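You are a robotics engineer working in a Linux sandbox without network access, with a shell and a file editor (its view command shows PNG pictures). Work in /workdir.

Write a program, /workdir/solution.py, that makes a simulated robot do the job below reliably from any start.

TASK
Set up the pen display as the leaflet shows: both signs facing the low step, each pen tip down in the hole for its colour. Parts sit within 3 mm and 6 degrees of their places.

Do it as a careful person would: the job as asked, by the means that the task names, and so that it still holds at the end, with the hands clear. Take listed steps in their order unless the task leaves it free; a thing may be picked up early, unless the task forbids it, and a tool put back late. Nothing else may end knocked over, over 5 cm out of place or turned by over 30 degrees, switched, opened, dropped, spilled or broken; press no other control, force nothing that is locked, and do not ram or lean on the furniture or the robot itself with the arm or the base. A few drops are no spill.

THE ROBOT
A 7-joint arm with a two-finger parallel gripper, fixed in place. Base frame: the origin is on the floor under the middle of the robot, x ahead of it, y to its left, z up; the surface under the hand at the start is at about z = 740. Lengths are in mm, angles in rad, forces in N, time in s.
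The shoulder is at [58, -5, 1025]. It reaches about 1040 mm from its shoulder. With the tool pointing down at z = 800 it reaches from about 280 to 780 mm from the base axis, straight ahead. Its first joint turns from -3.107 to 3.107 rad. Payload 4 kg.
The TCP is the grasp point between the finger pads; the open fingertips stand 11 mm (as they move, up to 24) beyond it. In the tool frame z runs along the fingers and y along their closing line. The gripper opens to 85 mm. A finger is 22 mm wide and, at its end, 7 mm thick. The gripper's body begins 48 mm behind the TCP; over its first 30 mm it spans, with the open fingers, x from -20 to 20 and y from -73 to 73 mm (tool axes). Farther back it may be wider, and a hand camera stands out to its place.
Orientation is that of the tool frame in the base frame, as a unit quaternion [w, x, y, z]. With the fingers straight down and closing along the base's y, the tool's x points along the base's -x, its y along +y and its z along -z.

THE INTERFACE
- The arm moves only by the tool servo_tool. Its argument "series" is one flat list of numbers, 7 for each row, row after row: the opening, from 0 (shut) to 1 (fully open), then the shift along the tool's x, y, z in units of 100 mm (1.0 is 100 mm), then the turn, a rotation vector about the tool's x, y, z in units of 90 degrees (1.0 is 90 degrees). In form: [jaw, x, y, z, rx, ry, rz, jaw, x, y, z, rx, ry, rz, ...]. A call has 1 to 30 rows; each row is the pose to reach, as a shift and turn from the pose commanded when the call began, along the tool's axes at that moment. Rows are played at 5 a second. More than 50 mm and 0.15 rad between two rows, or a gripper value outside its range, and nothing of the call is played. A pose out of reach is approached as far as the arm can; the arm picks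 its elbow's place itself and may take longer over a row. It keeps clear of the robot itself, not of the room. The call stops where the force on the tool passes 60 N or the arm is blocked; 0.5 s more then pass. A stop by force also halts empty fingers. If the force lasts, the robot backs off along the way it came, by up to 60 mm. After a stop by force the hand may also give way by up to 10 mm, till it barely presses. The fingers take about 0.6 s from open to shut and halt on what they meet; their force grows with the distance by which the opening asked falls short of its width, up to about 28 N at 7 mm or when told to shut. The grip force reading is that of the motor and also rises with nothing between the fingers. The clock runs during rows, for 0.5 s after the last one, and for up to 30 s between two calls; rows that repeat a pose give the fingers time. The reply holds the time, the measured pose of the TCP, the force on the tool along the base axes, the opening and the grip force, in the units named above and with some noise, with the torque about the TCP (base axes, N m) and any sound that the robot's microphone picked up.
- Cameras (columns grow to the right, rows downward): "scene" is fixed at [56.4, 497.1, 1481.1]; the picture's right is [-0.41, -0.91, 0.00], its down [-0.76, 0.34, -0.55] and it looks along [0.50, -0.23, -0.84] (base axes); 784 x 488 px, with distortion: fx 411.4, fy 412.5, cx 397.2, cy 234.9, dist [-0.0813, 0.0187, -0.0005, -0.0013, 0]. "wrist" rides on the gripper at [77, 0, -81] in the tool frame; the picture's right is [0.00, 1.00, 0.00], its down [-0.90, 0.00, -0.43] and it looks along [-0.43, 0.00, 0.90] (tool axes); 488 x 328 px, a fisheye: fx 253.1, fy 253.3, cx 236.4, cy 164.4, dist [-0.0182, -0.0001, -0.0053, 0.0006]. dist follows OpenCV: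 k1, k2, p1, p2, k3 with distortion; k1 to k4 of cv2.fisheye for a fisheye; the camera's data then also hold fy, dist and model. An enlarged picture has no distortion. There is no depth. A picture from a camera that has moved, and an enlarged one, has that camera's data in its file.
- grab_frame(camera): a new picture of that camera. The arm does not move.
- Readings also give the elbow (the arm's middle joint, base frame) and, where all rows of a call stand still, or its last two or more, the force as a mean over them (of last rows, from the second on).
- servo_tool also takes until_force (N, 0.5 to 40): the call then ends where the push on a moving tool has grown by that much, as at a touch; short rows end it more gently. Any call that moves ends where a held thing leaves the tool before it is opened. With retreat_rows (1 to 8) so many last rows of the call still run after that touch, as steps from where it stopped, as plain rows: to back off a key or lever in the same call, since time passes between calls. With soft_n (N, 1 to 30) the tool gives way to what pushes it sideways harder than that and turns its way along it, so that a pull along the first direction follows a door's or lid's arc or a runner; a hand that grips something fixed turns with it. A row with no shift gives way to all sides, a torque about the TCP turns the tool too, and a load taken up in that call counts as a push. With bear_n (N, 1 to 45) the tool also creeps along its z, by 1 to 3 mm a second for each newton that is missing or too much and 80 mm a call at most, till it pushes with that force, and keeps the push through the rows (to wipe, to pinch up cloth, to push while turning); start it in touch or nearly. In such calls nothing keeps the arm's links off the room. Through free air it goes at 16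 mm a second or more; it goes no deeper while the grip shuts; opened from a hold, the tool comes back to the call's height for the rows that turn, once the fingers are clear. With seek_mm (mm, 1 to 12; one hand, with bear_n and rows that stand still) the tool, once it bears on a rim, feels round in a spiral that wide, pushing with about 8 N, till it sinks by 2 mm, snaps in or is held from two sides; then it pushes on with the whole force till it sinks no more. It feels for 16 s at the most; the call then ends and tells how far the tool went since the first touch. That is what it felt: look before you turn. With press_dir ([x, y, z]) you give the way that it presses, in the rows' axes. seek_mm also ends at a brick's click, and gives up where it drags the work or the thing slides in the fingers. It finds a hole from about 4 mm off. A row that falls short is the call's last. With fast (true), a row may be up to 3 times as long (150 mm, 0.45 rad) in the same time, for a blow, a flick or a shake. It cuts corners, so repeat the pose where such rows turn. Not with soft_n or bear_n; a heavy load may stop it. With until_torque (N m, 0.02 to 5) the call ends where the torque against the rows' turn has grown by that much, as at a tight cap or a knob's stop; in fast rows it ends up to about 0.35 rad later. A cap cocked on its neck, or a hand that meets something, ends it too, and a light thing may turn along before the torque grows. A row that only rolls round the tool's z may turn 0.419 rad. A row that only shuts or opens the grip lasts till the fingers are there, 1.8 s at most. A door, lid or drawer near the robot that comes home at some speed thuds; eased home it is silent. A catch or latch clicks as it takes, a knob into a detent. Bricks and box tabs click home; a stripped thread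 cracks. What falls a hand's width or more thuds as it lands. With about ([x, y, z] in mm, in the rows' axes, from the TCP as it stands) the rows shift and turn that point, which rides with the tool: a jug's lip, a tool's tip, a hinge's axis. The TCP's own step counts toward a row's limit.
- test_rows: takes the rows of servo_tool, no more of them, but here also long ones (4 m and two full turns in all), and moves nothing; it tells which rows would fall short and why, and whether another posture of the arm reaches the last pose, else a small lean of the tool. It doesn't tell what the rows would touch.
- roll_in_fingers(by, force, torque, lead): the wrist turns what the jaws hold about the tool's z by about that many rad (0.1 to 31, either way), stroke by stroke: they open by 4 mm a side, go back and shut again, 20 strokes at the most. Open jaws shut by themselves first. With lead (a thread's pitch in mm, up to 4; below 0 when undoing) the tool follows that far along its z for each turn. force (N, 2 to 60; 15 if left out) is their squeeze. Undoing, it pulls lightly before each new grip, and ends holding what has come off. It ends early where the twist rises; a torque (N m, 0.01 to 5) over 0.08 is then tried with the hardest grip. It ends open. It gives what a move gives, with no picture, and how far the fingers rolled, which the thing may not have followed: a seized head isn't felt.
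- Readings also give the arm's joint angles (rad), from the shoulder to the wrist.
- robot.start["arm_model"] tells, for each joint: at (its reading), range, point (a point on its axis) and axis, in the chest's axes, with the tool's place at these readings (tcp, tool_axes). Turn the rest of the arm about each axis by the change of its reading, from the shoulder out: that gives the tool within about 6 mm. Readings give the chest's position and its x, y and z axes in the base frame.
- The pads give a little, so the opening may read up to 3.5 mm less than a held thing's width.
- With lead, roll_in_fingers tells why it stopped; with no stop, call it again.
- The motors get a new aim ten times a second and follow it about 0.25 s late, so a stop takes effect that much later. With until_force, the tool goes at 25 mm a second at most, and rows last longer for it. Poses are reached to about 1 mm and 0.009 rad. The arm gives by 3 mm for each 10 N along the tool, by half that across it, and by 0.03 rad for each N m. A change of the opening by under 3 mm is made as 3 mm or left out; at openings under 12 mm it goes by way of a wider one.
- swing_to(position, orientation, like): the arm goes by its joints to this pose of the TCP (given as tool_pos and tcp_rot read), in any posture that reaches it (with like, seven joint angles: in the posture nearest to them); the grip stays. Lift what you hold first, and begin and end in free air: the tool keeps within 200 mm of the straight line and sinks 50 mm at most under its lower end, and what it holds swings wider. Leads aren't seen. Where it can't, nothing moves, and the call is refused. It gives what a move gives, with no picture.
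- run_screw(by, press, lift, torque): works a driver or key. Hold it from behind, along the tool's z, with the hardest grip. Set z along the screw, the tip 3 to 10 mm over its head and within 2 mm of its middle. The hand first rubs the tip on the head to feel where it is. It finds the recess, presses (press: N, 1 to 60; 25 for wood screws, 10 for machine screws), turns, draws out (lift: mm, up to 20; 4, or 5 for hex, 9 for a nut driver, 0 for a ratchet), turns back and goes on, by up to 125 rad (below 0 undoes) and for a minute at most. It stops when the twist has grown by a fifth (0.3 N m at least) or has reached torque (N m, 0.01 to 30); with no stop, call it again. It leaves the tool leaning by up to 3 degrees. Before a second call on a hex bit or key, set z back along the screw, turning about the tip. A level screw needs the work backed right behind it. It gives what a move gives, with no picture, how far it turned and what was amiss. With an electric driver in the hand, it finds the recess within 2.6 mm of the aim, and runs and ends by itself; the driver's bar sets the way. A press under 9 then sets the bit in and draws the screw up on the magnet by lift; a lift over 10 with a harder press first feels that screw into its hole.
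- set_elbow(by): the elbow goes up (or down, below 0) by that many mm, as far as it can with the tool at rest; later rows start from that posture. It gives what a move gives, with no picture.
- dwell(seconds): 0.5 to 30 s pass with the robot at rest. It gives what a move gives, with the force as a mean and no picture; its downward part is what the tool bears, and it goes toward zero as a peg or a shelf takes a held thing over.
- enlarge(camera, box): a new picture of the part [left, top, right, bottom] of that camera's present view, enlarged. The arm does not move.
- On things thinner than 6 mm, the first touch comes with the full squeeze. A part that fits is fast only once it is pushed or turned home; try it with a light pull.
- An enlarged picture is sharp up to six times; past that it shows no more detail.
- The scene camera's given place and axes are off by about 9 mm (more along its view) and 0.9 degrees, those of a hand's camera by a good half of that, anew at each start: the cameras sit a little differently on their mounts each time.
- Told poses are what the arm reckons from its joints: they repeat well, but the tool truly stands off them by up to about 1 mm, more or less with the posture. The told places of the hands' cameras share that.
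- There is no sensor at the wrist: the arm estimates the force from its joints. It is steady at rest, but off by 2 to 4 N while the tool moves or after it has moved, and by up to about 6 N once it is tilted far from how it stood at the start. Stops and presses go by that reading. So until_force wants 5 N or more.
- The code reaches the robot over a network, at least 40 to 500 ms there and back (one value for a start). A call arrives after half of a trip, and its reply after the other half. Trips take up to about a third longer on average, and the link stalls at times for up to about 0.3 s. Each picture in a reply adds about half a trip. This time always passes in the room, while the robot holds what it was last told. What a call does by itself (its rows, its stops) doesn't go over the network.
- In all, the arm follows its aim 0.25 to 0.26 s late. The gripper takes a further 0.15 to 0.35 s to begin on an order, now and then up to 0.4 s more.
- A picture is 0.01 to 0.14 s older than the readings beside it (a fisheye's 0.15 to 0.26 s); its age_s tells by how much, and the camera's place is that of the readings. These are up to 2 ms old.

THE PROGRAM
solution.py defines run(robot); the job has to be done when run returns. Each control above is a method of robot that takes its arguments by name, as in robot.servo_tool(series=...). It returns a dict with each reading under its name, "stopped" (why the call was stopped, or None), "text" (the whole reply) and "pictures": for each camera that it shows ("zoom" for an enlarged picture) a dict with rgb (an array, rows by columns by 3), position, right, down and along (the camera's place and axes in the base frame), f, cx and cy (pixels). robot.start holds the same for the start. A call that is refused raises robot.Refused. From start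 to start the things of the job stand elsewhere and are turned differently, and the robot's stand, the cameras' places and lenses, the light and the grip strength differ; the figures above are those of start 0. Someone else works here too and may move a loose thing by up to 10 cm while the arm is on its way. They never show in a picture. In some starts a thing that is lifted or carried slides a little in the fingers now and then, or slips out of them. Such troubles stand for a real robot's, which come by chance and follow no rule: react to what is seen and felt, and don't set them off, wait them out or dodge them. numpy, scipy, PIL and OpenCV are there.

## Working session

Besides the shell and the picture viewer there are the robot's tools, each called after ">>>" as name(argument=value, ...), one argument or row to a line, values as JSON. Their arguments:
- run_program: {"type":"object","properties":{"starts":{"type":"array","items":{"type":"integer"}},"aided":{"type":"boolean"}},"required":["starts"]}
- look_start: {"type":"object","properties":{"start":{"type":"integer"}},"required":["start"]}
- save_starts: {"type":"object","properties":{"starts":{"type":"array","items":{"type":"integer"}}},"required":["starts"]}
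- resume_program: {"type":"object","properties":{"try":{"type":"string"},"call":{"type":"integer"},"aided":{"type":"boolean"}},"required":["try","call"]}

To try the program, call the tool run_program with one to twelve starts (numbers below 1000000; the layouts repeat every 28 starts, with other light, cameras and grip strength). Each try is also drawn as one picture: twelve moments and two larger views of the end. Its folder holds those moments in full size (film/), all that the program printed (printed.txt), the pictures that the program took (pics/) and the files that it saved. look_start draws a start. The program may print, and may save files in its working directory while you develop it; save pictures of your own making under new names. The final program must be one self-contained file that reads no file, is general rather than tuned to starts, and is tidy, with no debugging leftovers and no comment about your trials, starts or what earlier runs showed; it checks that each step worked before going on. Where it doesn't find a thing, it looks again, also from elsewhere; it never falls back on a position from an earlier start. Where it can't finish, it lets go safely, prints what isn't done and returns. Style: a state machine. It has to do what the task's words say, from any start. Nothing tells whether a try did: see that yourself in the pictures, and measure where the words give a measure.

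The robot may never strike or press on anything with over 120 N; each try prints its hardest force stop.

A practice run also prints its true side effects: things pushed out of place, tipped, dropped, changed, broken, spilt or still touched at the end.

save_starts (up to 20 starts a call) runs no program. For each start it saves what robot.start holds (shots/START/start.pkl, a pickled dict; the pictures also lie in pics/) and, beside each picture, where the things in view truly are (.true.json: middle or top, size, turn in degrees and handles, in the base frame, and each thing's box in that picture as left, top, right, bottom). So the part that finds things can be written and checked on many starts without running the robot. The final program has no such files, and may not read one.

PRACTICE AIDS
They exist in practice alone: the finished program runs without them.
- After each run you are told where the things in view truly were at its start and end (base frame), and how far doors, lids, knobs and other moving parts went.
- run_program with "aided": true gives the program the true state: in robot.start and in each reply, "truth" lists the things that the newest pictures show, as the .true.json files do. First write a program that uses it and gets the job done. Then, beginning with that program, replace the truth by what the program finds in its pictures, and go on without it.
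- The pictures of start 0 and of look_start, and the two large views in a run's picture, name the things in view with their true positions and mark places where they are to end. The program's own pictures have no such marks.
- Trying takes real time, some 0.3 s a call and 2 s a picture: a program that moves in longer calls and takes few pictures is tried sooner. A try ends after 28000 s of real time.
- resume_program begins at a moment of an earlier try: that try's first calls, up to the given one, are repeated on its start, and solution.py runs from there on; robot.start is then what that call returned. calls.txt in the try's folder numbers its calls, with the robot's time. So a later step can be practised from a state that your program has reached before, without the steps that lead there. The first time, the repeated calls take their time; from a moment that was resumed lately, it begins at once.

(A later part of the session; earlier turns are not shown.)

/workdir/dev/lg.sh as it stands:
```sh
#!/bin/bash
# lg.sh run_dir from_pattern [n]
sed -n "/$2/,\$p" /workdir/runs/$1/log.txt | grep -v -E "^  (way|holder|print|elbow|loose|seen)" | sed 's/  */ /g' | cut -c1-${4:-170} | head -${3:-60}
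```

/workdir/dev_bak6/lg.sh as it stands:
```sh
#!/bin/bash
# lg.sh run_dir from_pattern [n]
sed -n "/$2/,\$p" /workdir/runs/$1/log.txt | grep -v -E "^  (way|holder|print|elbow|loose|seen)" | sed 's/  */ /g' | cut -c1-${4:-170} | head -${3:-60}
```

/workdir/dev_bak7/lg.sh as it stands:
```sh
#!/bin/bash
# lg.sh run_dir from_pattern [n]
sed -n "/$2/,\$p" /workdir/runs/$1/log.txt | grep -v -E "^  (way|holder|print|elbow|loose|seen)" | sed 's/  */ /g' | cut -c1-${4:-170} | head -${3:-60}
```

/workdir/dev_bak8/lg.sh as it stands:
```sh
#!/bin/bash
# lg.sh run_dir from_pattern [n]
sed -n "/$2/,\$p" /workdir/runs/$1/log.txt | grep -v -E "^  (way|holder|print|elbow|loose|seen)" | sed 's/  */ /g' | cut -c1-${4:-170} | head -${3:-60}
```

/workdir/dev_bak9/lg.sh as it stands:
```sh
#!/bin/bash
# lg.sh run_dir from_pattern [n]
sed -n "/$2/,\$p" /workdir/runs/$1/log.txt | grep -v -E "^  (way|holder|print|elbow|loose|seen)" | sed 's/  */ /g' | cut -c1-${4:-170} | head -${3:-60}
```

>>> run_program(
  starts=[232,233,234,235,236,237,238,239,240,241,242,243],
  aided=true,
)

```text
start 232: the program ran to its end; ended at 791 s after 360 calls; force stops 0; side effects: none; picture: runs/046_start232/film.png
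truly, at the start (base frame, mm): resin base middle [475.0, 106.0, 752.0], turned -96.0 degrees; stepped side middle [538.0, 444.0, 846.0], turned -93.0 degrees; stepped side middle [534.0, 369.0, 846.0], turned -93.0 degrees; riser block middle [535.0, 299.0, 777.0], turned -3.0 degrees; pen rail middle [370.0, 376.0, 770.0], turned -93.0 degrees; pen rail middle [427.0, 374.0, 770.0], turned -93.0 degrees; header sign middle [570.0, -180.0, 775.0], turned -90.0 degrees; price sign middle [505.0, -180.0, 766.0], turned -90.0 degrees; green click pen middle [365.0, -239.0, 830.0], turned -90.0 degrees; blue click pen middle [425.0, -179.0, 830.0], turned -90.0 degrees; purple click pen middle [364.0, -121.0, 830.0], turned -90.0 degrees; red click pen middle [424.0, -241.0, 830.0], turned -90.0 degrees; gold click pen middle [425.0, -119.0, 830.0], turned -90.0 degrees; pink click pen middle [365.0, -179.0, 830.0], turned -90.0 degrees; pen and sign board middle [465.0, -180.0, 769.0], turned -90.0 degrees; purple t-shirt middle [501.0, -590.0, 768.0], its own corners (two of the hem, then the upper outer ends) [[483.0, -653.0, 742.0], [570.0, -624.0, 742.0], [597.0, -594.0, 741.0], [419.0, -634.0, 741.0]], the middle of its top edge [522.0, -490.0, 742.0], 20% lying open
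truly, at the end (base frame, mm): resin base middle [475.0, 106.0, 752.0], turned -96.0 degrees; stepped side middle [468.0, 32.0, 852.0], turned -96.0 degrees; stepped side middle [484.0, 181.0, 852.0], turned -96.0 degrees; riser block middle [499.0, 104.0, 777.0], turned 84.0 degrees; pen rail middle [453.0, 109.0, 816.0], turned -97.0 degrees; pen rail middle [499.0, 104.0, 848.0], turned -96.0 degrees; header sign middle [531.0, 100.0, 953.0], turned -96.0 degrees; price sign middle [422.0, 113.0, 784.0], turned -96.0 degrees; green click pen middle [505.0, 145.0, 862.0], turned 83.0 degrees; blue click pen middle [500.0, 102.0, 862.0], turned 84.0 degrees; purple click pen middle [496.0, 65.0, 862.0], turned 84.0 degrees; red click pen middle [459.0, 150.0, 830.0], turned 84.0 degrees; gold click pen middle [455.0, 109.0, 830.0], turned 83.0 degrees; pink click pen middle [450.0, 68.0, 830.0], turned 83.0 degrees; pen display leaflet middle [791.0, 56.0, 873.0], turned -74.0 degrees; stand parts board middle [478.0, 371.0, 753.0], turned -93.0 degrees
carry high rail: the fingers are empty
The pen display is set up.
VERDICT ok t 790

start 233: the program ran to its end; ended at 757 s after 340 calls; force stops 0; side effects: none; picture: runs/046_start233/film.png
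truly, at the start (base frame, mm): resin base middle [355.0, 366.0, 752.0], turned 18.0 degrees; stepped side middle [133.0, 646.0, 846.0], turned -48.0 degrees; stepped side middle [183.0, 590.0, 846.0], turned -48.0 degrees; riser block middle [233.0, 540.0, 777.0], turned 42.0 degrees; pen rail middle [61.0, 481.0, 770.0], turned -48.0 degrees; pen rail middle [103.0, 519.0, 770.0], turned -48.0 degrees; header sign middle [645.0, 243.0, 775.0], turned -46.0 degrees; price sign middle [598.0, 199.0, 766.0], turned -46.0 degrees; green click pen middle [537.0, 59.0, 830.0], turned -46.0 degrees; blue click pen middle [539.0, 144.0, 830.0], turned -46.0 degrees; purple click pen middle [456.0, 143.0, 830.0], turned -46.0 degrees; red click pen middle [582.0, 98.0, 830.0], turned -46.0 degrees; gold click pen middle [498.0, 187.0, 830.0], turned -46.0 degrees; pink click pen middle [496.0, 102.0, 830.0], turned -46.0 degrees; pen and sign board middle [569.0, 171.0, 769.0], turned -46.0 degrees
truly, at the end (base frame, mm): resin base middle [355.0, 366.0, 752.0], turned 18.0 degrees; stepped side middle [426.0, 390.0, 852.0], turned 18.0 degrees; stepped side middle [283.0, 345.0, 852.0], turned 18.0 degrees; riser block middle [347.0, 389.0, 777.0], turned 18.0 degrees; pen rail middle [361.0, 346.0, 816.0], turned -162.0 degrees; pen rail middle [347.0, 390.0, 848.0], turned -162.0 degrees; header sign middle [337.0, 421.0, 953.0], turned 18.0 degrees; price sign middle [370.0, 315.0, 784.0], turned 18.0 degrees; green click pen middle [308.0, 376.0, 862.0], turned -162.0 degrees; blue click pen middle [345.0, 391.0, 862.0], turned -163.0 degrees; purple click pen middle [384.0, 403.0, 862.0], turned -162.0 degrees; red click pen middle [323.0, 333.0, 830.0],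 turned -162.0 degrees; gold click pen middle [360.0, 344.0, 830.0], turned -163.0 degrees; pink click pen middle [400.0, 360.0, 830.0], turned -162.0 degrees; pen display leaflet middle [641.0, 548.0, 873.0], turned -32.0 degrees; stand parts board middle [141.0, 553.0, 753.0], turned -48.0 degrees
The pen display is set up.
VERDICT ['blue pen 3.5mm 2deg'] t 756

start 234: the program ran to its end; ended at 818 s after 338 calls; force stops 0; side effects: none; picture: runs/046_start234/film.png
truly, at the start (base frame, mm): resin base middle [254.0, 414.0, 752.0], turned 10.0 degrees; stepped side middle [89.0, 745.0, 846.0], turned -50.0 degrees; stepped side middle [137.0, 687.0, 846.0], turned -50.0 degrees; riser block middle [185.0, 636.0, 777.0], turned 40.0 degrees; pen rail middle [12.0, 582.0, 770.0], turned -50.0 degrees; pen rail middle [55.0, 618.0, 770.0], turned -50.0 degrees; header sign middle [562.0, 305.0, 775.0], turned -49.0 degrees; price sign middle [513.0, 262.0, 766.0], turned -49.0 degrees; green click pen middle [445.0, 126.0, 830.0], turned -49.0 degrees; blue click pen middle [451.0, 211.0, 830.0], turned -49.0 degrees; purple click pen middle [368.0, 214.0, 830.0], turned -49.0 degrees; red click pen middle [492.0, 163.0, 830.0], turned -49.0 degrees; gold click pen middle [412.0, 256.0, 830.0], turned -49.0 degrees; pink click pen middle [406.0, 171.0, 830.0], turned -49.0 degrees; stand parts board middle [94.0, 651.0, 753.0], turned -50.0 degrees
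truly, at the end (base frame, mm): resin base middle [254.0, 414.0, 752.0], turned 10.0 degrees; stepped side middle [328.0, 428.0, 852.0], turned 10.0 degrees; stepped side middle [180.0, 403.0, 852.0], turned 10.0 degrees; riser block middle [250.0, 438.0, 777.0], turned 10.0 degrees; pen rail middle [257.0, 393.0, 816.0], turned -170.0 degrees; pen rail middle [250.0, 438.0, 848.0], turned -170.0 degrees; header sign middle [244.0, 470.0, 953.0], turned 9.0 degrees; price sign middle [263.0, 361.0, 784.0], turned 10.0 degrees; green click pen middle [210.0, 430.0, 862.0], turned -170.0 degrees; blue click pen middle [252.0, 437.0, 862.0], turned -170.0 degrees; purple click pen middle [288.0, 446.0, 862.0], turned -170.0 degrees; red click pen middle [216.0, 388.0, 830.0], turned -170.0 degrees; gold click pen middle [259.0, 398.0, 834.0], turned -171.0 degrees; pink click pen middle [298.0, 401.0, 830.0], turned -170.0 degrees; pen display leaflet middle [502.0, 636.0, 873.0], turned -42.0 degrees; stand parts board middle [94.0, 651.0, 753.0], turned -50.0 degrees
The pen display is set up.
VERDICT ['red pen 3.3mm 2deg', 'gold pen 7.1mm 14deg'] t 817

start 235: the program ran to its end; ended at 1585 s after 618 calls; force stops 0; side effects: none; picture: runs/046_start235/film.png
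truly, at the start (base frame, mm): resin base middle [401.0, 333.0, 752.0], turned -23.0 degrees; stepped side middle [233.0, 665.0, 846.0], turned -46.0 degrees; stepped side middle [284.0, 611.0, 846.0], turned -46.0 degrees; riser block middle [336.0, 563.0, 777.0], turned 44.0 degrees; pen rail middle [166.0, 498.0, 770.0], turned -46.0 degrees; pen rail middle [207.0, 537.0, 770.0], turned -46.0 degrees; header sign middle [718.0, 248.0, 775.0], turned -46.0 degrees; price sign middle [672.0, 203.0, 766.0], turned -46.0 degrees; green click pen middle [612.0, 63.0, 830.0], turned -46.0 degrees; blue click pen middle [613.0, 148.0, 830.0], turned -46.0 degrees; purple click pen middle [529.0, 147.0, 830.0], turned -46.0 degrees; red click pen middle [656.0, 103.0, 830.0], turned -46.0 degrees; gold click pen middle [571.0, 191.0, 830.0], turned -46.0 degrees; pink click pen middle [570.0, 106.0, 830.0], turned -46.0 degrees; pen and sign board middle [643.0, 175.0, 769.0], turned -46.0 degrees
truly, at the end (base frame, mm): resin base middle [401.0, 333.0, 752.0], turned -22.0 degrees; stepped side middle [470.0, 305.0, 852.0], turned -22.0 degrees; stepped side middle [332.0, 362.0, 852.0], turned -22.0 degrees; riser block middle [410.0, 355.0, 777.0], turned -22.0 degrees; pen rail middle [392.0, 313.0, 816.0], turned 158.0 degrees; pen rail middle [409.0, 355.0, 848.0], turned 158.0 degrees; header sign middle [423.0, 385.0, 953.0], turned -22.0 degrees; price sign middle [381.0, 283.0, 784.0], turned -22.0 degrees; green click pen middle [372.0, 372.0, 862.0], turned 158.0 degrees; blue click pen middle [411.0, 356.0, 862.0], turned 158.0 degrees; purple click pen middle [446.0, 342.0, 862.0], turned 158.0 degrees; red click pen middle [354.0, 330.0, 830.0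], turned 157.0 degrees; gold click pen middle [393.0, 315.0, 830.0], turned 158.0 degrees; pink click pen middle [430.0, 296.0, 830.0], turned 158.0 degrees
carry low rail: the fingers are empty
carry price sign: the fingers are empty
The pen display is set up.
VERDICT ok t 1584

start 236: the program ran to its end; ended at 766 s after 341 calls; force stops 0; side effects: none; picture: runs/046_start236/film.png
truly, at the start (base frame, mm): resin base middle [364.0, 321.0, 752.0], turned 79.0 degrees; stepped side middle [190.0, 633.0, 846.0], turned -45.0 degrees; stepped side middle [243.0, 580.0, 846.0], turned -45.0 degrees; riser block middle [295.0, 533.0, 777.0], turned 45.0 degrees; pen rail middle [126.0, 465.0, 770.0], turned -45.0 degrees; pen rail middle [167.0, 505.0, 770.0], turned -45.0 degrees; header sign middle [657.0, 210.0, 775.0], turned -48.0 degrees; price sign middle [608.0, 166.0, 766.0], turned -48.0 degrees; green click pen middle [543.0, 29.0, 830.0], turned -48.0 degrees; blue click pen middle [548.0, 113.0, 830.0], turned -48.0 degrees; purple click pen middle [464.0, 116.0, 830.0], turned -48.0 degrees; red click pen middle [589.0, 66.0, 830.0], turned -48.0 degrees; gold click pen middle [508.0, 158.0, 830.0], turned -48.0 degrees; pink click pen middle [503.0, 74.0, 830.0], turned -48.0 degrees; pen and sign board middle [579.0, 140.0, 769.0], turned -48.0 degrees
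truly, at the end (base frame, mm): resin base middle [364.0, 321.0, 752.0], turned 79.0 degrees; stepped side middle [377.0, 395.0, 852.0], turned 79.0 degrees; stepped side middle [349.0, 248.0, 852.0], turned 79.0 degrees; riser block middle [341.0, 326.0, 777.0], turned 79.0 degrees; pen rail middle [385.0, 318.0, 816.0], turned -101.0 degrees; pen rail middle [341.0, 326.0, 848.0], turned -101.0 degrees; header sign middle [309.0, 333.0, 953.0], turned 79.0 degrees; price sign middle [417.0, 311.0, 784.0], turned 79.0 degrees; green click pen middle [333.0, 285.0, 862.0], turned -101.0 degrees; blue click pen middle [339.0, 326.0, 862.0], turned -101.0 degrees; purple click pen middle [347.0, 366.0, 862.0], turned -100.0 degrees; red click pen middle [377.0, 279.0, 830.0], turned -101.0 degrees; gold click pen middle [384.0, 319.0, 830.0], turned -101.0 degrees; pink click pen middle [394.0, 356.0, 830.0], turned -101.0 degrees; pen display leaflet middle [607.0, 520.0, 873.0], turned -40.0 degrees; pen and sign board middle [579.0, 140.0, 769.0], turned -48.0 degrees
The pen display is set up.
VERDICT ok t 765

start 237: the program ran to its end; ended at 1052 s after 498 calls; force stops 0; side effects: none; picture: runs/046_start237/film.png
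truly, at the start (base frame, mm): resin base middle [458.0, 382.0, 752.0], turned 75.0 degrees; stepped side middle [258.0, 694.0, 846.0], turned -44.0 degrees; stepped side middle [311.0, 641.0, 846.0], turned -44.0 degrees; riser block middle [364.0, 595.0, 777.0], turned 46.0 degrees; pen rail middle [197.0, 524.0, 770.0], turned -44.0 degrees; pen rail middle [237.0, 565.0, 770.0], turned -44.0 degrees; header sign middle [758.0, 278.0, 775.0], turned -47.0 degrees; price sign middle [711.0, 234.0, 766.0], turned -47.0 degrees; green click pen middle [649.0, 95.0, 830.0], turned -47.0 degrees; blue click pen middle [651.0, 180.0, 830.0], turned -47.0 degrees; purple click pen middle [568.0, 180.0, 830.0], turned -47.0 degrees; red click pen middle [694.0, 134.0, 830.0], turned -47.0 degrees; gold click pen middle [610.0, 224.0, 830.0], turned -47.0 degrees; pink click pen middle [608.0, 139.0, 830.0], turned -47.0 degrees; stand parts board middle [272.0, 601.0, 753.0], turned -44.0 degrees
truly, at the end (base frame, mm): resin base middle [458.0, 382.0, 752.0], turned 75.0 degrees; stepped side middle [477.0, 455.0, 852.0], turned 75.0 degrees; stepped side middle [437.0, 310.0, 852.0], turned 75.0 degrees; riser block middle [435.0, 389.0, 777.0], turned 75.0 degrees; pen rail middle [479.0, 376.0, 816.0], turned -105.0 degrees; pen rail middle [435.0, 388.0, 848.0], turned -105.0 degrees; header sign middle [759.0, 278.0, 779.0], turned -47.0 degrees; price sign middle [510.0, 367.0, 784.0], turned 75.0 degrees; green click pen middle [423.0, 349.0, 862.0], turned -105.0 degrees; blue click pen middle [433.0, 388.0, 862.0], turned -106.0 degrees; purple click pen middle [444.0, 426.0, 862.0], turned -105.0 degrees; red click pen middle [466.0, 336.0, 830.0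], turned -105.0 degrees; gold click pen middle [477.0, 376.0, 830.0], turned -105.0 degrees; pink click pen middle [488.0, 415.0, 830.0], turned -106.0 degrees; pen display leaflet middle [658.0, 668.0, 873.0], turned -36.0 degrees; pen and sign board middle [682.0, 206.0, 769.0], turned -47.0 degrees
Not done: header sign
VERDICT ['header sign BACKWARDS', 'header sign 413.7mm 2deg'] t 1051

start 238: the program ran to its end; ended at 715 s after 348 calls; force stops 0; side effects: none; picture: runs/046_start238/film.png
truly, at the start (base frame, mm): resin base middle [454.0, 455.0, 752.0], turned -127.0 degrees; stepped side middle [211.0, 776.0, 846.0], turned -44.0 degrees; stepped side middle [265.0, 724.0, 846.0], turned -44.0 degrees; riser block middle [322.0, 602.0, 775.0], turned -40.0 degrees; pen rail middle [151.0, 606.0, 770.0], turned -44.0 degrees; pen rail middle [190.0, 647.0, 770.0], turned -44.0 degrees; header sign middle [703.0, 301.0, 775.0], turned -45.0 degrees; price sign middle [656.0, 255.0, 766.0], turned -45.0 degrees; green click pen middle [597.0, 115.0, 830.0], turned -45.0 degrees; blue click pen middle [598.0, 200.0, 830.0], turned -45.0 degrees; purple click pen middle [514.0, 198.0, 830.0], turned -45.0 degrees; red click pen middle [641.0, 155.0, 830.0], turned -45.0 degrees; gold click pen middle [556.0, 242.0, 830.0], turned -45.0 degrees; pink click pen middle [555.0, 158.0, 830.0], turned -45.0 degrees; pen and sign board middle [628.0, 227.0, 769.0], turned -45.0 degrees
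truly, at the end (base frame, mm): resin base middle [454.0, 455.0, 752.0], turned -127.0 degrees; stepped side middle [410.0, 394.0, 852.0], turned -127.0 degrees; stepped side middle [500.0, 515.0, 852.0], turned -127.0 degrees; riser block middle [474.0, 441.0, 777.0], turned -127.0 degrees; pen rail middle [437.0, 468.0, 816.0], turned -127.0 degrees; pen rail middle [474.0, 441.0, 848.0], turned -127.0 degrees; header sign middle [500.0, 420.0, 953.0], turned -127.0 degrees; price sign middle [411.0, 488.0, 784.0], turned -127.0 degrees; green click pen middle [498.0, 471.0, 862.0], turned 54.0 degrees; blue click pen middle [472.0, 441.0, 862.0], turned 54.0 degrees; purple click pen middle [451.0, 408.0, 862.0], turned 53.0 degrees; red click pen middle [461.0, 499.0, 830.0], turned 53.0 degrees; gold click pen middle [438.0, 467.0, 830.0], turned 53.0 degrees; pink click pen middle [414.0, 435.0, 830.0], turned 53.0 degrees; pen display leaflet middle [675.0, 630.0, 873.0], turned -51.0 degrees; pen and sign board middle [628.0, 227.0, 769.0], turned -45.0 degrees
The pen display is set up.
VERDICT ok t 714

start 239: the program ran to its end; ended at 756 s after 382 calls; force stops 0; side effects: none; picture: runs/046_start239/film.png
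truly, at the start (base frame, mm): resin base middle [436.0, 457.0, 752.0], turned 36.0 degrees; stepped side middle [196.0, 758.0, 846.0], turned -49.0 degrees; stepped side middle [245.0, 701.0, 846.0], turned -49.0 degrees; riser block middle [294.0, 651.0, 777.0], turned 41.0 degrees; pen rail middle [121.0, 594.0, 770.0], turned -49.0 degrees; pen rail middle [164.0, 631.0, 770.0], turned -49.0 degrees; header sign middle [672.0, 346.0, 775.0], turned -45.0 degrees; price sign middle [626.0, 301.0, 766.0], turned -45.0 degrees; green click pen middle [568.0, 160.0, 830.0], turned -45.0 degrees; blue click pen middle [568.0, 245.0, 830.0], turned -45.0 degrees; purple click pen middle [484.0, 242.0, 830.0], turned -45.0 degrees; red click pen middle [612.0, 200.0, 830.0], turned -45.0 degrees; gold click pen middle [526.0, 287.0, 830.0], turned -45.0 degrees; pink click pen middle [526.0, 202.0, 830.0], turned -45.0 degrees; pen and sign board middle [598.0, 272.0, 769.0], turned -45.0 degrees
truly, at the end (base frame, mm): resin base middle [436.0, 457.0, 752.0], turned 36.0 degrees; stepped side middle [496.0, 502.0, 852.0], turned 36.0 degrees; stepped side middle [374.0, 414.0, 852.0], turned 36.0 degrees; riser block middle [422.0, 476.0, 777.0], turned 35.0 degrees; pen rail middle [449.0, 440.0, 816.0], turned -144.0 degrees; pen rail middle [422.0, 477.0, 848.0], turned -144.0 degrees; header sign middle [403.0, 503.0, 953.0], turned 36.0 degrees; price sign middle [468.0, 414.0, 784.0], turned 36.0 degrees; green click pen middle [388.0, 454.0, 862.0], turned -146.0 degrees; blue click pen middle [421.0, 478.0, 862.0], turned -145.0 degrees; purple click pen middle [456.0, 500.0, 862.0], turned -145.0 degrees; red click pen middle [418.0, 416.0, 830.0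], turned -146.0 degrees; gold click pen middle [449.0, 441.0, 830.0], turned -145.0 degrees; pink click pen middle [480.0, 464.0, 830.0], turned -146.0 degrees; pen display leaflet middle [655.0, 647.0, 873.0], turned -55.0 degrees; pen and sign board middle [598.0, 273.0, 769.0], turned -45.0 degrees
The pen display is set up.
VERDICT ok t 756

start 240: the program ran to its end; ended at 721 s after 331 calls; force stops 0; side effects: none; picture: runs/046_start240/film.png
truly, at the start (base frame, mm): resin base middle [442.0, 33.0, 752.0], turned -177.0 degrees; stepped side middle [528.0, 398.0, 846.0], turned -91.0 degrees; stepped side middle [527.0, 323.0, 846.0], turned -91.0 degrees; riser block middle [533.0, 215.0, 777.0], turned -82.0 degrees; pen rail middle [363.0, 326.0, 770.0], turned -91.0 degrees; pen rail middle [420.0, 325.0, 770.0], turned -91.0 degrees; header sign middle [596.0, -288.0, 775.0], turned -98.0 degrees; price sign middle [532.0, -279.0, 766.0], turned -98.0 degrees; green click pen middle [385.0, -319.0, 830.0], turned -98.0 degrees; blue click pen middle [453.0, -267.0, 830.0], turned -98.0 degrees; purple click pen middle [400.0, -202.0, 830.0], turned -98.0 degrees; red click pen middle [443.0, -329.0, 830.0], turned -98.0 degrees; gold click pen middle [460.0, -208.0, 830.0], turned -98.0 degrees; pink click pen middle [393.0, -259.0, 830.0], turned -98.0 degrees; pen and sign board middle [492.0, -274.0, 769.0], turned -98.0 degrees
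truly, at the end (base frame, mm): resin base middle [442.0, 33.0, 752.0], turned -177.0 degrees; stepped side middle [367.0, 28.0, 852.0], turned -177.0 degrees; stepped side middle [517.0, 36.0, 852.0], turned -177.0 degrees; riser block middle [444.0, 9.0, 777.0], turned -176.0 degrees; pen rail middle [441.0, 55.0, 816.0], turned -177.0 degrees; pen rail middle [444.0, 9.0, 848.0], turned -177.0 degrees; header sign middle [446.0, -24.0, 953.0], turned -177.0 degrees; price sign middle [439.0, 87.0, 784.0], turned -177.0 degrees; green click pen middle [483.0, 12.0, 862.0], turned 3.0 degrees; blue click pen middle [443.0, 10.0, 862.0], turned 4.0 degrees; purple click pen middle [405.0, 5.0, 862.0], turned 4.0 degrees; red click pen middle [482.0, 56.0, 830.0], turned 3.0 degrees; gold click pen middle [442.0, 53.0, 830.0], turned 3.0 degrees; pink click pen middle [402.0, 51.0, 830.0], turned 3.0 degrees; pen display leaflet middle [784.0, -20.0, 873.0], turned -88.0 degrees
The pen display is set up.
VERDICT ok t 721

start 241: the program ran to its end; ended at 789 s after 338 calls; force stops 0; side effects: none; picture: runs/046_start241/film.png
truly, at the start (base frame, mm): resin base middle [406.0, 406.0, 752.0], turned 142.0 degrees; stepped side middle [157.0, 691.0, 846.0], turned -70.0 degrees; stepped side middle [182.0, 620.0, 846.0], turned -70.0 degrees; riser block middle [194.0, 546.0, 777.0], turned -163.0 degrees; pen rail middle [27.0, 565.0, 770.0], turned -70.0 degrees; pen rail middle [81.0, 584.0, 770.0], turned -70.0 degrees; header sign middle [636.0, 240.0, 775.0], turned -45.0 degrees; price sign middle [590.0, 194.0, 766.0], turned -45.0 degrees; green click pen middle [533.0, 54.0, 830.0], turned -45.0 degrees; blue click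 pen middle [533.0, 138.0, 830.0], turned -45.0 degrees; purple click pen middle [449.0, 136.0, 830.0], turned -45.0 degrees; red click pen middle [576.0, 94.0, 830.0], turned -45.0 degrees; gold click pen middle [490.0, 181.0, 830.0], turned -45.0 degrees; pink click pen middle [490.0, 96.0, 830.0], turned -45.0 degrees; pen and sign board middle [562.0, 166.0, 769.0], turned -45.0 degrees
truly, at the end (base frame, mm): resin base middle [406.0, 406.0, 752.0], turned 142.0 degrees; stepped side middle [346.0, 452.0, 852.0], turned 142.0 degrees; stepped side middle [464.0, 359.0, 852.0], turned 142.0 degrees; riser block middle [391.0, 387.0, 777.0], turned 142.0 degrees; pen rail middle [419.0, 423.0, 816.0], turned 142.0 degrees; pen rail middle [391.0, 388.0, 848.0], turned 142.0 degrees; header sign middle [371.0, 361.0, 953.0], turned 142.0 degrees; price sign middle [439.0, 448.0, 784.0], turned 142.0 degrees; green click pen middle [420.0, 362.0, 862.0], turned -39.0 degrees; blue click pen middle [391.0, 386.0, 862.0], turned -39.0 degrees; purple click pen middle [360.0, 413.0, 862.0], turned -38.0 degrees; red click pen middle [449.0, 398.0, 830.0], turned -39.0 degrees; gold click pen middle [420.0, 422.0, 830.0], turned -38.0 degrees; pink click pen middle [386.0, 448.0, 830.0], turned -38.0 degrees; pen display leaflet middle [548.0, 632.0, 873.0], turned -39.0 degrees
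The pen display is set up.
VERDICT ok t 788

start 242: the program ran to its end; ended at 792 s after 366 calls; force stops 0; side effects: none; picture: runs/046_start242/film.png
truly, at the start (base frame, mm): resin base middle [295.0, 482.0, 752.0], turned -147.0 degrees; stepped side middle [82.0, 725.0, 846.0], turned -45.0 degrees; stepped side middle [135.0, 672.0, 846.0], turned -45.0 degrees; riser block middle [187.0, 626.0, 777.0], turned 45.0 degrees; pen rail middle [19.0, 556.0, 770.0], turned -45.0 degrees; pen rail middle [59.0, 597.0, 770.0], turned -45.0 degrees; header sign middle [593.0, 329.0, 775.0], turned -53.0 degrees; price sign middle [541.0, 290.0, 766.0], turned -53.0 degrees; green click pen middle [464.0, 159.0, 830.0], turned -53.0 degrees; blue click pen middle [476.0, 243.0, 830.0], turned -53.0 degrees; purple click pen middle [393.0, 252.0, 830.0], turned -53.0 degrees; red click pen middle [513.0, 193.0, 830.0], turned -53.0 degrees; gold click pen middle [440.0, 291.0, 830.0], turned -53.0 degrees; pink click pen middle [428.0, 207.0, 830.0], turned -53.0 degrees; pen and sign board middle [509.0, 266.0, 769.0], turned -53.0 degrees
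truly, at the end (base frame, mm): resin base middle [295.0, 482.0, 752.0], turned -147.0 degrees; stepped side middle [232.0, 441.0, 852.0], turned -147.0 degrees; stepped side middle [358.0, 522.0, 852.0], turned -147.0 degrees; riser block middle [308.0, 462.0, 777.0], turned 33.0 degrees; pen rail middle [283.0, 501.0, 816.0], turned -147.0 degrees; pen rail middle [308.0, 462.0, 848.0], turned -147.0 degrees; header sign middle [325.0, 434.0, 953.0], turned -147.0 degrees; price sign middle [266.0, 528.0, 784.0], turned -147.0 degrees; green click pen middle [340.0, 484.0, 862.0], turned 33.0 degrees; blue click pen middle [308.0, 460.0, 862.0], turned 33.0 degrees; purple click pen middle [275.0, 439.0, 862.0], turned 33.0 degrees; red click pen middle [318.0, 522.0, 830.0], turned 33.0 degrees; gold click pen middle [284.0, 500.0, 830.0], turned 32.0 degrees; pink click pen middle [247.0, 479.0, 830.0], turned 33.0 degrees; pen display leaflet middle [522.0, 683.0, 873.0], turned -44.0 degrees; stand parts board middle [95.0, 633.0, 753.0], turned -45.0 degrees
carry header sign: the fingers are empty
The pen display is set up.
VERDICT ok t 792

start 243: the program ran to its end; ended at 797 s after 348 calls; force stops 0; side effects: none; picture: runs/046_start243/film.png
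truly, at the start (base frame, mm): resin base middle [370.0, 368.0, 752.0], turned -53.0 degrees; stepped side middle [147.0, 635.0, 846.0], turned -43.0 degrees; stepped side middle [202.0, 583.0, 846.0], turned -43.0 degrees; riser block middle [255.0, 538.0, 777.0], turned 47.0 degrees; pen rail middle [89.0, 464.0, 770.0], turned -43.0 degrees; pen rail middle [128.0, 505.0, 770.0], turned -43.0 degrees; header sign middle [660.0, 238.0, 775.0], turned -51.0 degrees; price sign middle [609.0, 197.0, 766.0], turned -51.0 degrees; green click pen middle [537.0, 64.0, 830.0], turned -51.0 degrees; blue click pen middle [546.0, 148.0, 830.0], turned -51.0 degrees; purple click pen middle [462.0, 155.0, 830.0], turned -51.0 degrees; red click pen middle [584.0, 99.0, 830.0], turned -51.0 degrees; gold click pen middle [508.0, 195.0, 830.0], turned -51.0 degrees; pink click pen middle [499.0, 110.0, 830.0], turned -51.0 degrees; stand parts board middle [163.0, 542.0, 753.0], turned -43.0 degrees
truly, at the end (base frame, mm): resin base middle [370.0, 368.0, 752.0], turned -53.0 degrees; stepped side middle [416.0, 309.0, 852.0], turned -53.0 degrees; stepped side middle [326.0, 429.0, 852.0], turned -53.0 degrees; riser block middle [389.0, 383.0, 777.0], turned 127.0 degrees; pen rail middle [352.0, 356.0, 816.0], turned -53.0 degrees; pen rail middle [389.0, 383.0, 848.0], turned -53.0 degrees; header sign middle [415.0, 403.0, 953.0], turned -53.0 degrees; price sign middle [327.0, 336.0, 784.0], turned -53.0 degrees; green click pen middle [363.0, 415.0, 862.0], turned 127.0 degrees; blue click pen middle [388.0, 382.0, 862.0], turned 126.0 degrees; purple click pen middle [414.0, 351.0, 862.0], turned 126.0 degrees; red click pen middle [330.0, 388.0, 830.0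], turned 127.0 degrees; gold click pen middle [353.0, 358.0, 830.0], turned 127.0 degrees; pink click pen middle [378.0, 325.0, 830.0], turned 127.0 degrees; pen display leaflet middle [628.0, 535.0, 873.0], turned -48.0 degrees; stand parts board middle [163.0, 542.0, 753.0], turned -43.0 degrees
The pen display is set up.
VERDICT ok t 796
```

```bash
cd /workdir/runs; for d in 046_*; do echo $d $(grep "END.*pen" $d/log.txt | sed 's/  END//; s/ pen//; s/  */ /g'); done; echo; ../dev/lg.sh 046_start234 "approach gold" 60
```

```text
046_start232 green [-2.2 1.3 0. ] 2.6 2 blue [1.1 1.3 0. ] 1.7 3 purple [-1.7 1.6 0. ] 2.3 1 red [-1.9 1. 0. ] 2.1 2 gold [-0.7 1.8 0. ] 1.9 1 pink [0.6 1.6 0. ] 1.7 2
046_start233 green [-1.8 -0.3 0. ] 1.8 1 blue [-2. 2.9 0. ] 3.5 2 purple [-1.2 2.5 0. ] 2.8 1 red [-0.5 0.2 0. ] 0.5 1 gold [-1.9 -0.5 0. ] 1.9 2 pink [1.1 2.7 0. ] 2.9 2
046_start234 green [-0.7 -0.8 0. ] 1.0 3 blue [ 1.9 -1. 0. ] 2.2 3 purple [-1.1 1.8 0. ] 2.1 4 red [-1.8 2.8 0. ] 3.3 2 gold [2.2 5.4 4. ] 7.1 14 pink [1.2 1.8 0. ] 2.1 2
046_start235 green [-1.6 1.2 0. ] 2.0 2 blue [0.6 1.1 0. ] 1.2 3 purple [-1.7 1.3 0. ] 2.2 2 red [-2.4 1.5 0. ] 2.8 2 gold [-0.6 2.3 0. ] 2.4 3 pink [ 0.8 -1.3 0. ] 1.5 3
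046_start236 green [-1.2 -0.3 0. ] 1.2 2 blue [0.2 1.5 0. ] 1.5 2 purple [1. 1.1 0. ] 1.5 2 red [1.2 1.4 0. ] 1.8 1 gold [1.8 2. 0. ] 2.7 1 pink [ 0. -0.9 0. ] 0.9 1
046_start237 green [-1.1 1. 0. ] 1.5 2 blue [-0.9 1.7 0. ] 1.9 1 purple [-1.3 1.2 0. ] 1.8 2 red [-2.2 2.1 0. ] 3.0 3 gold [-0.7 2.1 0. ] 2.2 2 pink [-0.2 1.9 0. ] 1.9 1
046_start238 green [1. 1.9 0. ] 2.1 2 blue [ 0.5 -1.2 0. ] 1.3 3 purple [-0.4 1.5 0. ] 1.6 1 red [0.5 1.5 0. ] 1.5 2 gold [-0.1 2. 0. ] 2.0 2 pink [-0.1 1.7 0. ] 1.7 1
046_start239 green [-1.2 0.8 0. ] 1.4 3 blue [-0.4 1.8 0. ] 1.9 1 purple [0.9 0. 0. ] 0.9 2 red [ 1.9 -1.5 0. ] 2.4 2 gold [1.6 1.4 0. ] 2.2 1 pink [0.2 2.8 0. ] 2.8 1
046_start240 green [ 0.1 -0.9 0. ] 1.0 2 blue [ 0.2 -1. 0. ] 1.0 2 purple [-1.6 2.1 0. ] 2.6 2 red [-1.1 1.1 0. ] 1.5 2 gold [-1. 2. 0.] 2.3 1 pink [-1. 2. 0.] 2.2 1
046_start241 green [1.7 1.7 0. ] 2.4 1 blue [-0.7 1. 0. ] 1.2 2 purple [ 0.4 -0.9 0. ] 0.9 1 red [1.4 1.5 0. ] 2.0 2 gold [-1. 0.8 0. ] 1.3 1 pink [1.8 1.6 0. ] 2.4 2
046_start242 green [ 1. -1.4 0. ] 1.7 1 blue [0.9 1.5 0. ] 1.8 2 purple [0. 1.4 0. ] 1.4 2 red [-1. 0.7 0. ] 1.2 2 gold [-0.5 0.9 0. ] 1.0 2 pink [ 2. -1.4 0. ] 2.5 2
046_start243 green [-1.9 -1.5 0. ] 2.4 3 blue [-0.5 -1.2 0. ] 1.3 1 purple [-0.1 1.1 0. ] 1.1 1 red [0.1 1.9 0. ] 1.9 2 gold [-2.1 2.4 0. ] 3.2 2 pink [-0.7 2.7 0. ] 2.8 2

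[702] approach gold pen J [ 0.8 0.3 -0.5 1.7 0.2 1.2 -1.2]
 plan base [ 0. -22. -6.5 0. 0. 3.142] grasp [ 0. 0. 134. 2.221 2.221 0. ] 0.4
 part [-0.715 -1.874 -1.674 -0.048 -0.005 0. ] 0.68 70
 part [-0.394 -3.223 -6.833 -0.041 -0.006 0. ] 0.68 67
[709] take gold pen J [ 0.2 0.5 -0.5 1.7 0.3 1.1 -0.2]
 grip 11.1 [1.5 0.2 2. ] [ 0.103 0.252 -0.238 -0.003 0.003 -0.003]
 lifted [ 0.5 0.7 -0.1]
[719] carry gold pen J [ 0.3 0.5 -0.5 1.7 0.3 1.1 -0.2]
[732] insert gold pen J [ 1. 0.4 -0.2 1.6 0.1 1.1 -2.6]
 felt 41.45485820964814 [-0.6 0. 0.8] stopped in row 9: the force on
 down [-0.196 0.029 41.455 -0.002 -0.002 -0.002] [-0.591 0.102 0.8 ]
[737] release gold pen J [ 1. 0.4 -0.2 1.7 0.1 1. -2.6]
[742] check_pen gold pen J [ 1. 0.4 -0.2 1.6 0.1 1.2 -2.6]
 stands [(0.87, 67, np.False_), (0.72, 54, np.False_)]
[746] choose gold pen J [ 0.8 0.4 -0.5 1.6 0.2 1.2 -1.1]
[746] approach pink pen J [ 0.8 0.4 -0.5 1.6 0.2 1.2 -1.1]
 plan base [ 40. -22. -6.5 0. 0. 3.142] grasp [ 0. 0. 134. 2.221 2.221 0. ] 0.3
 part [ 0.402 -1.514 0.53 0.01 -0.017 -0. ] 0.86 90
[753] take pink pen J [ 0.1 0.4 -0.5 1.8 0.2 1. 0.1]
 grip 11.1 [-0.6 -0.3 0.3] [ 0.656 0.836 0.208 -0. -0. 0.004]
 lifted [-1. -0.5 0.3]
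[763] carry pink pen J [ 0. 0.4 -0.5 1.8 0.2 1. 0. ]
[776] insert pink pen J [ 0.9 0.5 -0.2 1.6 0.1 1.1 -2.5]
 down [ 1.176 -0.022 2.171 -0. -0.006 -0.003] [-0.296 0.051 1.8 ]
[783] release pink pen J [ 0.9 0.5 -0.2 1.7 0.1 0.9 -2.6]
[787] check_pen pink pen J [ 0.9 0.5 -0.2 1.6 0.1 1.1 -2.5]
 stands [(0.92, 76, np.False_), (0.91, 75, np.False_)]
[794] choose pink pen J [ 0.7 0.5 -0.6 1.5 0.3 1.3 -1.1]
[794] inspect J [ 0.7 0.5 -0.6 1.5 0.3 1.3 -1.1]
 inspect price sign [-0.063 0.137 -0.333 -0.006 -0.001 0.002] 0.89 555
 inspect header sign [-0.738 -0.054 0.333 0.002 -0. -0.001] 0.9 626
 stands [(0.78, 63, np.False_), (0.85, 69, np.False_), (0.84, 69, np.False_)]
 stands [(0.9, 75, np.False_), (0.91, 77, np.False_), (0.88, 73, np.False_)]
 stands [(0.91, 76, np.False_), (0.79, 66, np.False_), (0.89, 70, np.False_)]
 stands [(0.88, 71, np.False_), (0.93, 76, np.False_), (0.87, 73, np.False_)]
 stands [(0.74, 62, np.False_), (0.58, 44, np.False_), (0.74, 57, np.False_)]
 stands [(0.89, 72, np.False_), (1.02, 86, np.False_), (0.73, 59, np.False_)]
[810] park J [ 0.6 0.5 -1. 1.2 0.4 1.6 0.3]
 END left side [0.2 0.7 0.5] 0.8 0
 END right side [0.3 0.3 0.5] 0.7 0
 END riser [0.1 0.3 0. ] 0.3 0
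 END low rail [-0.6 0.8 0. ] 1.0 0
 END high rail [0.1 0.3 0. ] 0.3 0
 END price sign [-0.1 0.2 0. ] 0.3 0
 END header sign [-0.4 -0.1 0. ] 0.4 0
 END green pen [-0.7 -0.8 0. ] 1.0 3
 END blue pen [ 1.9 -1. 0. ] 2.2 3
 END purple pen [-1.1 1.8 0. ] 2.1 4
 END red pen [-1.8 2.8 0. ] 3.3 2
 END gold pen [2.2 5.4 4. ] 7.1 14
 END pink pen [1.2 1.8 0. ] 2.1 2
```

```bash
cd /workdir/runs; ../dev/lg.sh 046_start237 "approach header" 70
```

```text
[392] approach header sign J [ 1. 0.7 0.5 1.1 -0.3 1.3 -0.7]
 plan base [ 0. 57. 164. 0. 0. 0.] grasp [ 4. 0. 44.2 3.079 -0. 0.624] 5.3
 part [ 0.08 0.272 0.066 -0.001 -0. -0. ] 0.98 103
[399] take header sign J [ 0.6 1.3 0.7 0.4 -0.3 1.4 -1.3]
 grip 4.2 [0.3 0.2 1.5] [-0.066 0.197 0.603 0.005 -0.007 0. ]
 lifted [ 0.8 0. -1.1]
[407] carry header sign J [ 0.6 1.3 0.7 0.4 -0.3 1.3 -1.3]
 part [-2.497 -0.389 -0. -0.001 0. -0.002] 0.7 84
[420] insert header sign J [ 0.8 0.3 0.1 1.7 -0.3 0.8 0.8]
 felt 16.905677132636015 [0.6 1.2 1.4] stopped in row 11: the force o
 down [ 0.166 -0.468 16.906 -0.002 0.004 0. ] [ 1.317 -0.258 1.4 ]
 part [-0.727 0.196 0. -0.001 0. -0. ] 0.7 81
[424] insert header sign J [ 0.8 0.4 0.1 1.7 -0.4 0.8 0.8]
 felt 17.116971595798532 [-0.7 1. 2.6] stopped in row 11: the force o
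 down [ 0.216 0.326 17.117 0.002 0. 0.001] [0.777 0.942 2.6 ]
 part [ 0.099 -0.38 -0. 0.001 0. -0.001] 0.65 76
[431] insert header sign J [ 0.8 0.4 0.1 1.7 -0.4 0.8 0.8]
[432] follow_holder header sign J [ 0.8 0.3 0.1 1.7 -0.3 0.8 0.8]
 spot base [457.882 381.865 763.825 0. -0. 1.303] 0.79 790
[439] rethink header sign J [ 0.8 0.7 0. 0.7 -0. 1.8 1.2]
[439] carry header sign J [ 0.8 0.7 0. 0.7 -0. 1.8 1.2]
 part [-0.346 0.036 -0.002 0.003 0. 0.002] 0.68 82
[449] follow_holder header sign J [ 0.8 0.3 0.1 1.6 -0.3 1. 0.7]
 spot base [458.152 381.818 763.741 0. -0. 1.303] 0.78 780
[455] rethink header sign J [ 0.8 0.7 0. 0.7 -0. 1.8 1.2]
[455] carry header sign J [ 0.8 0.7 0. 0.7 -0. 1.8 1.2]
 part [-0.129 0.083 -0. 0. 0. -0. ] 0.69 82
[465] follow_holder header sign J [ 0.8 0.3 0.1 1.6 -0.3 1. 0.7]
 spot base [457.998 381.687 763.74 0.001 -0. 1.303] 0.79 792
[471] rethink header sign J [ 0.9 0.7 0.1 0.7 -0. 1.8 1.2]
[471] carry header sign J [ 0.9 0.7 0.1 0.7 -0. 1.8 1.2]
 part [ 0.185 0.146 -0.001 0.002 0. 0.001] 0.67 80
[482] follow_holder header sign J [ 0.8 0.3 0.1 1.6 -0.3 1. 0.7]
 spot base [458.108 381.871 763.799 0. -0. 1.303] 0.78 785
[488] rethink header sign J [ 0.9 0.7 0.1 0.7 -0. 1.8 1.2]
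[488] carry header sign J [ 0.9 0.7 0.1 0.7 -0. 1.8 1.2]
 part [-0.075 -0.003 0. -0.001 0. -0.002] 0.7 83
[498] follow_holder header sign J [ 0.8 0.3 0.1 1.6 -0.3 1. 0.7]
 spot base [458.32 381.802 763.859 0. -0. 1.303] 0.78 784
[505] rethink header sign J [ 0.9 0.7 0.1 0.7 -0. 1.8 1.2]
[505] carry header sign J [ 0.9 0.7 0.1 0.7 -0. 1.8 1.2]
 part [-0.336 -0.181 -0. 0. 0. -0. ] 0.71 84
[515] follow_holder header sign J [ 0.8 0.3 0.1 1.6 -0.3 1. 0.7]
 spot base [458.197 381.799 763.742 0. -0. 1.304] 0.79 789
[521] rethink header sign J [ 0.9 0.7 0. 0.7 -0. 1.8 1.2]
[521] carry header sign J [ 0.9 0.7 0. 0.7 -0. 1.8 1.2]
 part [-0.032 -0.186 -0.001 0.002 0. 0. ] 0.7 83
[531] follow_holder header sign J [ 0.8 0.3 0.1 1.6 -0.3 1. 0.7]
 spot base [458.17 381.638 763.702 0. -0. 1.302] 0.78 784
[537] rethink header sign J [ 0.8 0.7 0. 0.7 -0. 1.8 1.2]
[537] carry header sign J [ 0.8 0.7 0. 0.7 -0. 1.8 1.2]
 part [ 0.37 0.548 0. -0. -0. 0.002] 0.7 83
[552] insert header sign J [ 0.8 0.3 0.1 1.7 -0.3 0.8 0.7]
[552] follow_holder header sign J [ 0.8 0.3 0.1 1.7 -0.3 0.8 0.7]
 spot base [458.344 381.668 763.683 0. 0. 1.303] 0.79 793
[558] rethink header sign J [ 0.8 0.7 0. 0.7 -0. 1.8 1.2]
[558] carry header sign J [ 0.8 0.7 0. 0.7 -0. 1.8 1.2]
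 part [ 0.12 -0.373 0. -0. 0. -0.003] 0.71 84
[567] follow_holder header sign J [ 0.8 0.3 0.1 1.6 -0.3 1. 0.7]
 spot base [458.352 381.817 763.813 0. -0. 1.303] 0.79 798
[573] rethink header sign J [ 0.8 0.7 0. 0.7 -0. 1.8 1.2]
[573] carry header sign J [ 0.8 0.7 0. 0.7 -0. 1.8 1.2]
 part [-0.23 0.001 0.001 -0.001 0. 0. ] 0.71 85
[582] follow_holder header sign J [ 0.8 0.3 0.1 1.6 -0.3 1. 0.7]
 spot base [458.076 381.84 763.81 0. -0. 1.303] 0.78 780
[588] rethink header sign J [ 0.8 0.7 0. 0.7 -0. 1.8 1.2]
[588] carry header sign J [ 0.8 0.7 0. 0.7 -0. 1.8 1.2]
 part [ 0.143 -0.122 -0.001 0.002 0. 0.003] 0.67 80
[598] follow_holder header sign J [ 0.8 0.3 0.1 1.6 -0.3 1. 0.7]
 spot base [457.833 381.898 763.786 0. -0. 1.303] 0.79 793
```

```bash
cd /workdir/runs; for d in 03[0-9]_* 04[0-9]_*; do [ -f $d/log.txt ] && awk -v d=$d '/^\[[0-9]+\] /{st=$0; on=($0 ~ /insert .* pen/)} on && /felt/ {print d, substr(st,1,26), $2}' $d/log.txt; done; echo; grep -n "holder" 046_start237/log.txt | sed -n '14,40p' | sed 's/  */ /g'
```

```text
030_start106 [628] insert green pen 2.3067181877281655
032_start105 [1036] insert pink pen J [ 3.081980483018924
039_start216 [586] insert blue pen J [  26.831966270599764
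042_start228 [804] insert pink pen J [- 62.83573038591237
046_start234 [732] insert gold pen J [  41.45485820964814

141: holder base [-0.104 -0.415 0.14 -0. -0. -0. ] 0.77 234
143: holder base [ 0.125 0.269 -0.135 -0. 0. 0.001] 0.81 292
162: holder base [ 0.067 0.142 0.066 0. -0. -0.001] 0.87 555
164: holder base [-0.092 -0.001 0.232 -0.001 -0. 0.001] 0.88 503
171: holder base [ 0.291 -0.059 -0.243 -0. 0. 0.001] 0.75 631
172: holder base [-0.374 0.108 0.103 -0. 0.001 0. ] 0.75 565
188: holder base [-0.028 -0.471 -0.126 0.001 -0. -0.002] 0.62 386
190: holder base [-0.223 -0.086 0.054 0. -0. -0. ] 0.65 381
196: holder base [ 0.151 0.032 0.064 0. -0. -0.001] 0.67 392
202: holder base [-0.165 0.209 -0.063 0. -0. 0.001] 0.6 352
203:[432] follow_holder header sign J [ 0.8 0.3 0.1 1.7 -0.3 0.8 0.8]
210: holder base [ 0.004 -0.465 -0.229 0.002 -0. -0.002] 0.61 381
211:[449] follow_holder header sign J [ 0.8 0.3 0.1 1.6 -0.3 1. 0.7]
218: holder base [-0.302 -0.175 -0.091 0.002 -0. -0.001] 0.6 367
219:[465] follow_holder header sign J [ 0.8 0.3 0.1 1.6 -0.3 1. 0.7]
226: holder base [ 0.056 -0.147 -0.116 0.002 -0. -0.002] 0.59 365
227:[482] follow_holder header sign J [ 0.8 0.3 0.1 1.6 -0.3 1. 0.7]
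234: holder base [-0.003 -0.135 -0.065 0.001 -0. -0.002] 0.6 364
235:[498] follow_holder header sign J [ 0.8 0.3 0.1 1.6 -0.3 1. 0.7]
242: holder base [-0.243 0.076 -0.19 0.002 -0. -0.002] 0.6 366
243:[515] follow_holder header sign J [ 0.8 0.3 0.1 1.6 -0.3 1. 0.7]
250: holder base [-0.244 -0.209 -0.112 0.002 -0. -0.003] 0.61 370
251:[531] follow_holder header sign J [ 0.8 0.3 0.1 1.6 -0.3 1. 0.7]
258: holder base [ 0.085 -0.108 0.041 0.002 -0.001 -0.001] 0.63 386
260: holder base [-0.188 -0.004 0.237 0. -0.001 -0.002] 0.62 353
261:[552] follow_holder header sign J [ 0.8 0.3 0.1 1.7 -0.3 0.8 0.7]
268: holder base [ 0.006 -0.04 0.005 0.002 -0. -0.001] 0.61 381
```

```bash
cd /workdir/runs; cat ../dev/off.py; grep -n -E " 7(3|4)[0-9]\.[0-9]" 046_start234/calls.txt | head -30; ls 046_start234/pics | tail -42 | grep png | tr '\n' ' '
```

```text
# offline helpers
import sys, json, pickle, glob, os, time
sys.path.insert(0,'/workdir/dev')
src=''.join(open(f).read() for f in sorted(glob.glob('/workdir/dev/p[0-9]_*.py')))
exec(compile(src,'core','exec'))
np.set_printoptions(precision=3,suppress=True,linewidth=170)
def told(p):
    T=np.eye(4); T[:3,:3]=Rotation.from_matrix(np.array([p['right'],p['down'],p['along']]).T).as_matrix(); T[:3,3]=p['position']; return T
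s_,c_=0.4308,0.9024
M0=np.eye(4); M0[:3,:3]=Rotation.from_matrix(np.array([[0,1,0],[-c_,0,-s_],[-s_,0,c_]]).T).as_matrix(); M0[:3,3]=[77.2,0,-81.4]
def loadpic(f):
    p=json.load(open(f[:-4]+'.json')); p['rgb']=cv2.imread(f)[:,:,::-1].copy(); return p
def wview(p,mount=None,width=85):
    if isinstance(p,str): p=loadpic(p)
    return View(p,told(p)@inv(M0),M0.copy() if mount is None else mount,width)
def sview(p):
    if isinstance(p,str): p=loadpic(p)
    return View(p,np.eye(4),told(p))
def draw(view,items,others=(),sc=2):
    im=cv2.resize(view.rgb.astype(np.uint8),None,fx=sc,fy=sc,interpolation=cv2.INTER_CUBIC)
    for shape,T in items:
        o,w,_,pts=edge_terms(shape,T,view,others,1.5)
        u=view.pixels(apply(T,pts))
        for (x,y),ok in zip(u,(abs(o)<0.9)&(w>0.2)):
            cv2.circle(im,(int(((x+.5)*sc-.5)*16),int(((y+.5)*sc-.5)*16)),14,(0,255,0) if ok else (255,0,0),-1,cv2.LINE_AA,4)
    return im
def save(ims,nc=3,f='/workdir/dev/a.png'):
    H=max(i.shape[0] for i in ims); W=max(i.shape[1] for i in ims); nr=(len(ims)+nc-1)//nc
    M=np.zeros((H*nr,W*nc,3),np.uint8)
    for k,i in enumerate(ims):
        r,c=divmod(k,nc); M[r*H:r*H+i.shape[0],c*W:c*W+i.shape[1]]=i
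    cv2.imwrite(f,M[:,:,::-1])
def truth(i):
    T={}
    for c in ('scene','wrist'):
        for t in json.load(open(f'/workdir/shots/{i}/pics/000_{c}.true.json'))['things']: T[(t['name'],tuple(t['centre']))]=t
    return list(T.values())
def log(*a): print(*a)
def true_world(i,arm):
    W=World(arm); L=truth(i); T={t['name']:t for t in L}
    P=lambda t,z:flat(*t['centre'][:2],z,np.radians(t['yaw']))
    W.base.set(P(T['resin base'],764))
    if 'stand parts board' in T: W.parts_board.set(P(T['stand parts board'],758))
    else:
        S=[t for t in L if t['name']=='stepped side']; c=np.mean([t['centre'] for t in S],0)
        W.parts_board.set(flat(*c[:2],758,np.radians(S[0]['yaw']))@shift(37.5*(len(S)>1),-56,0))
    if 'pen and sign board' in T: W.pen_board.set(P(T['pen and sign board'],758))
    elif 'header sign' in T: W.pen_board.set(P(T['header sign'],758)@shift(0,-105,0))
    else: return None
    W.riser.set(P(T['riser block'],758))
    return W
def run_mount(run):
    for l in open(f'/workdir/runs/{run}/log.txt'):
        if 'residual' in l:
            d=np.array(l[l.rindex('[')+1:l.rindex(']')].split(),float)
            b=np.array(l[l.index('[')+1:l.index(']')].split(),float)
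            st=json.load(open(f'/workdir/runs/{run}/pics/000_wrist.json'))
            return M0@untwist(d),untwist(b)
class _R: pass
def load_job(run, t, name=''):
    """the job's state as saved nearest before time t"""
    import os
    g={}; 
    src=open('/workdir/dev/hooks.py').read(); exec(src[src.index('def _shared'):src.rindex('def resume')], globals())
    r=_R(); r.start=pickle.load(open('/workdir/shots/0/start.pkl','rb')); job=Job(r)
    fs=sorted(glob.glob(f'/workdir/runs/{run}/states/*{name}.pkl')); f=[f for f in fs if float(os.path.basename(f).split('_')[0])<=t+0.06][-1]
    load_state(job,f); job.arm.T=job.arm.aim; return job
def zooms(run):
    times=[float(l.split()[1]) for l in open(f'/workdir/runs/{run}/calls.txt') if 'enlarge' in l]
    return list(zip(times,sorted(glob.glob(f'/workdir/runs/{run}/pics/*_zoom.png'), key=lambda f:int(f.split('/')[-1].split('_')[0]))))
def jview(job,f,width):
    p=loadpic(f); p['rgb']=p['rgb']/job.eyes.white; return View(p,camera_pose(p)@inv(job.eyes.told_mount),job.eyes.mount,width)
def state_times(run,name):
    return [float(os.path.basename(f).split('_')[0]) for f in sorted(glob.glob(f'/workdir/runs/{run}/states/*_{name}.pkl'))]
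def wides(run):
    times=[float(l.split()[1]) for l in open(f'/workdir/runs/{run}/calls.txt') if 'grab_frame' in l]
    files=sorted(glob.glob(f'/workdir/runs/{run}/pics/*_wrist.png')+glob.glob(f'/workdir/runs/{run}/pics/*_scene.png'), key=lambda f:int(f.split('/')[-1].split('_')[0]))[2:]
    return list(zip(times,files))
298:298 731.9 s servo_tool
299:299 732.4 s enlarge
300:300 734.4 s servo_tool
301:301 737.1 s servo_tool
302:302 739.0 s servo_tool
303:303 741.6 s servo_tool
304:304 742.0 s enlarge
305:305 746.1 s servo_tool
306:306 746.5 s enlarge
318_zoom.png 320_zoom.png 325_zoom.png 328_zoom.png 331_zoom.png 332_zoom.png 341_zoom.png 343_zoom.png 348_zoom.png 350_zoom.png 354_zoom.png 355_zoom.png 363_zoom.png 365_zoom.png 370_zoom.png 374_zoom.png 376_zoom.png 378_zoom.png 380_zoom.png 383_scene.png 384_wrist.png 
```

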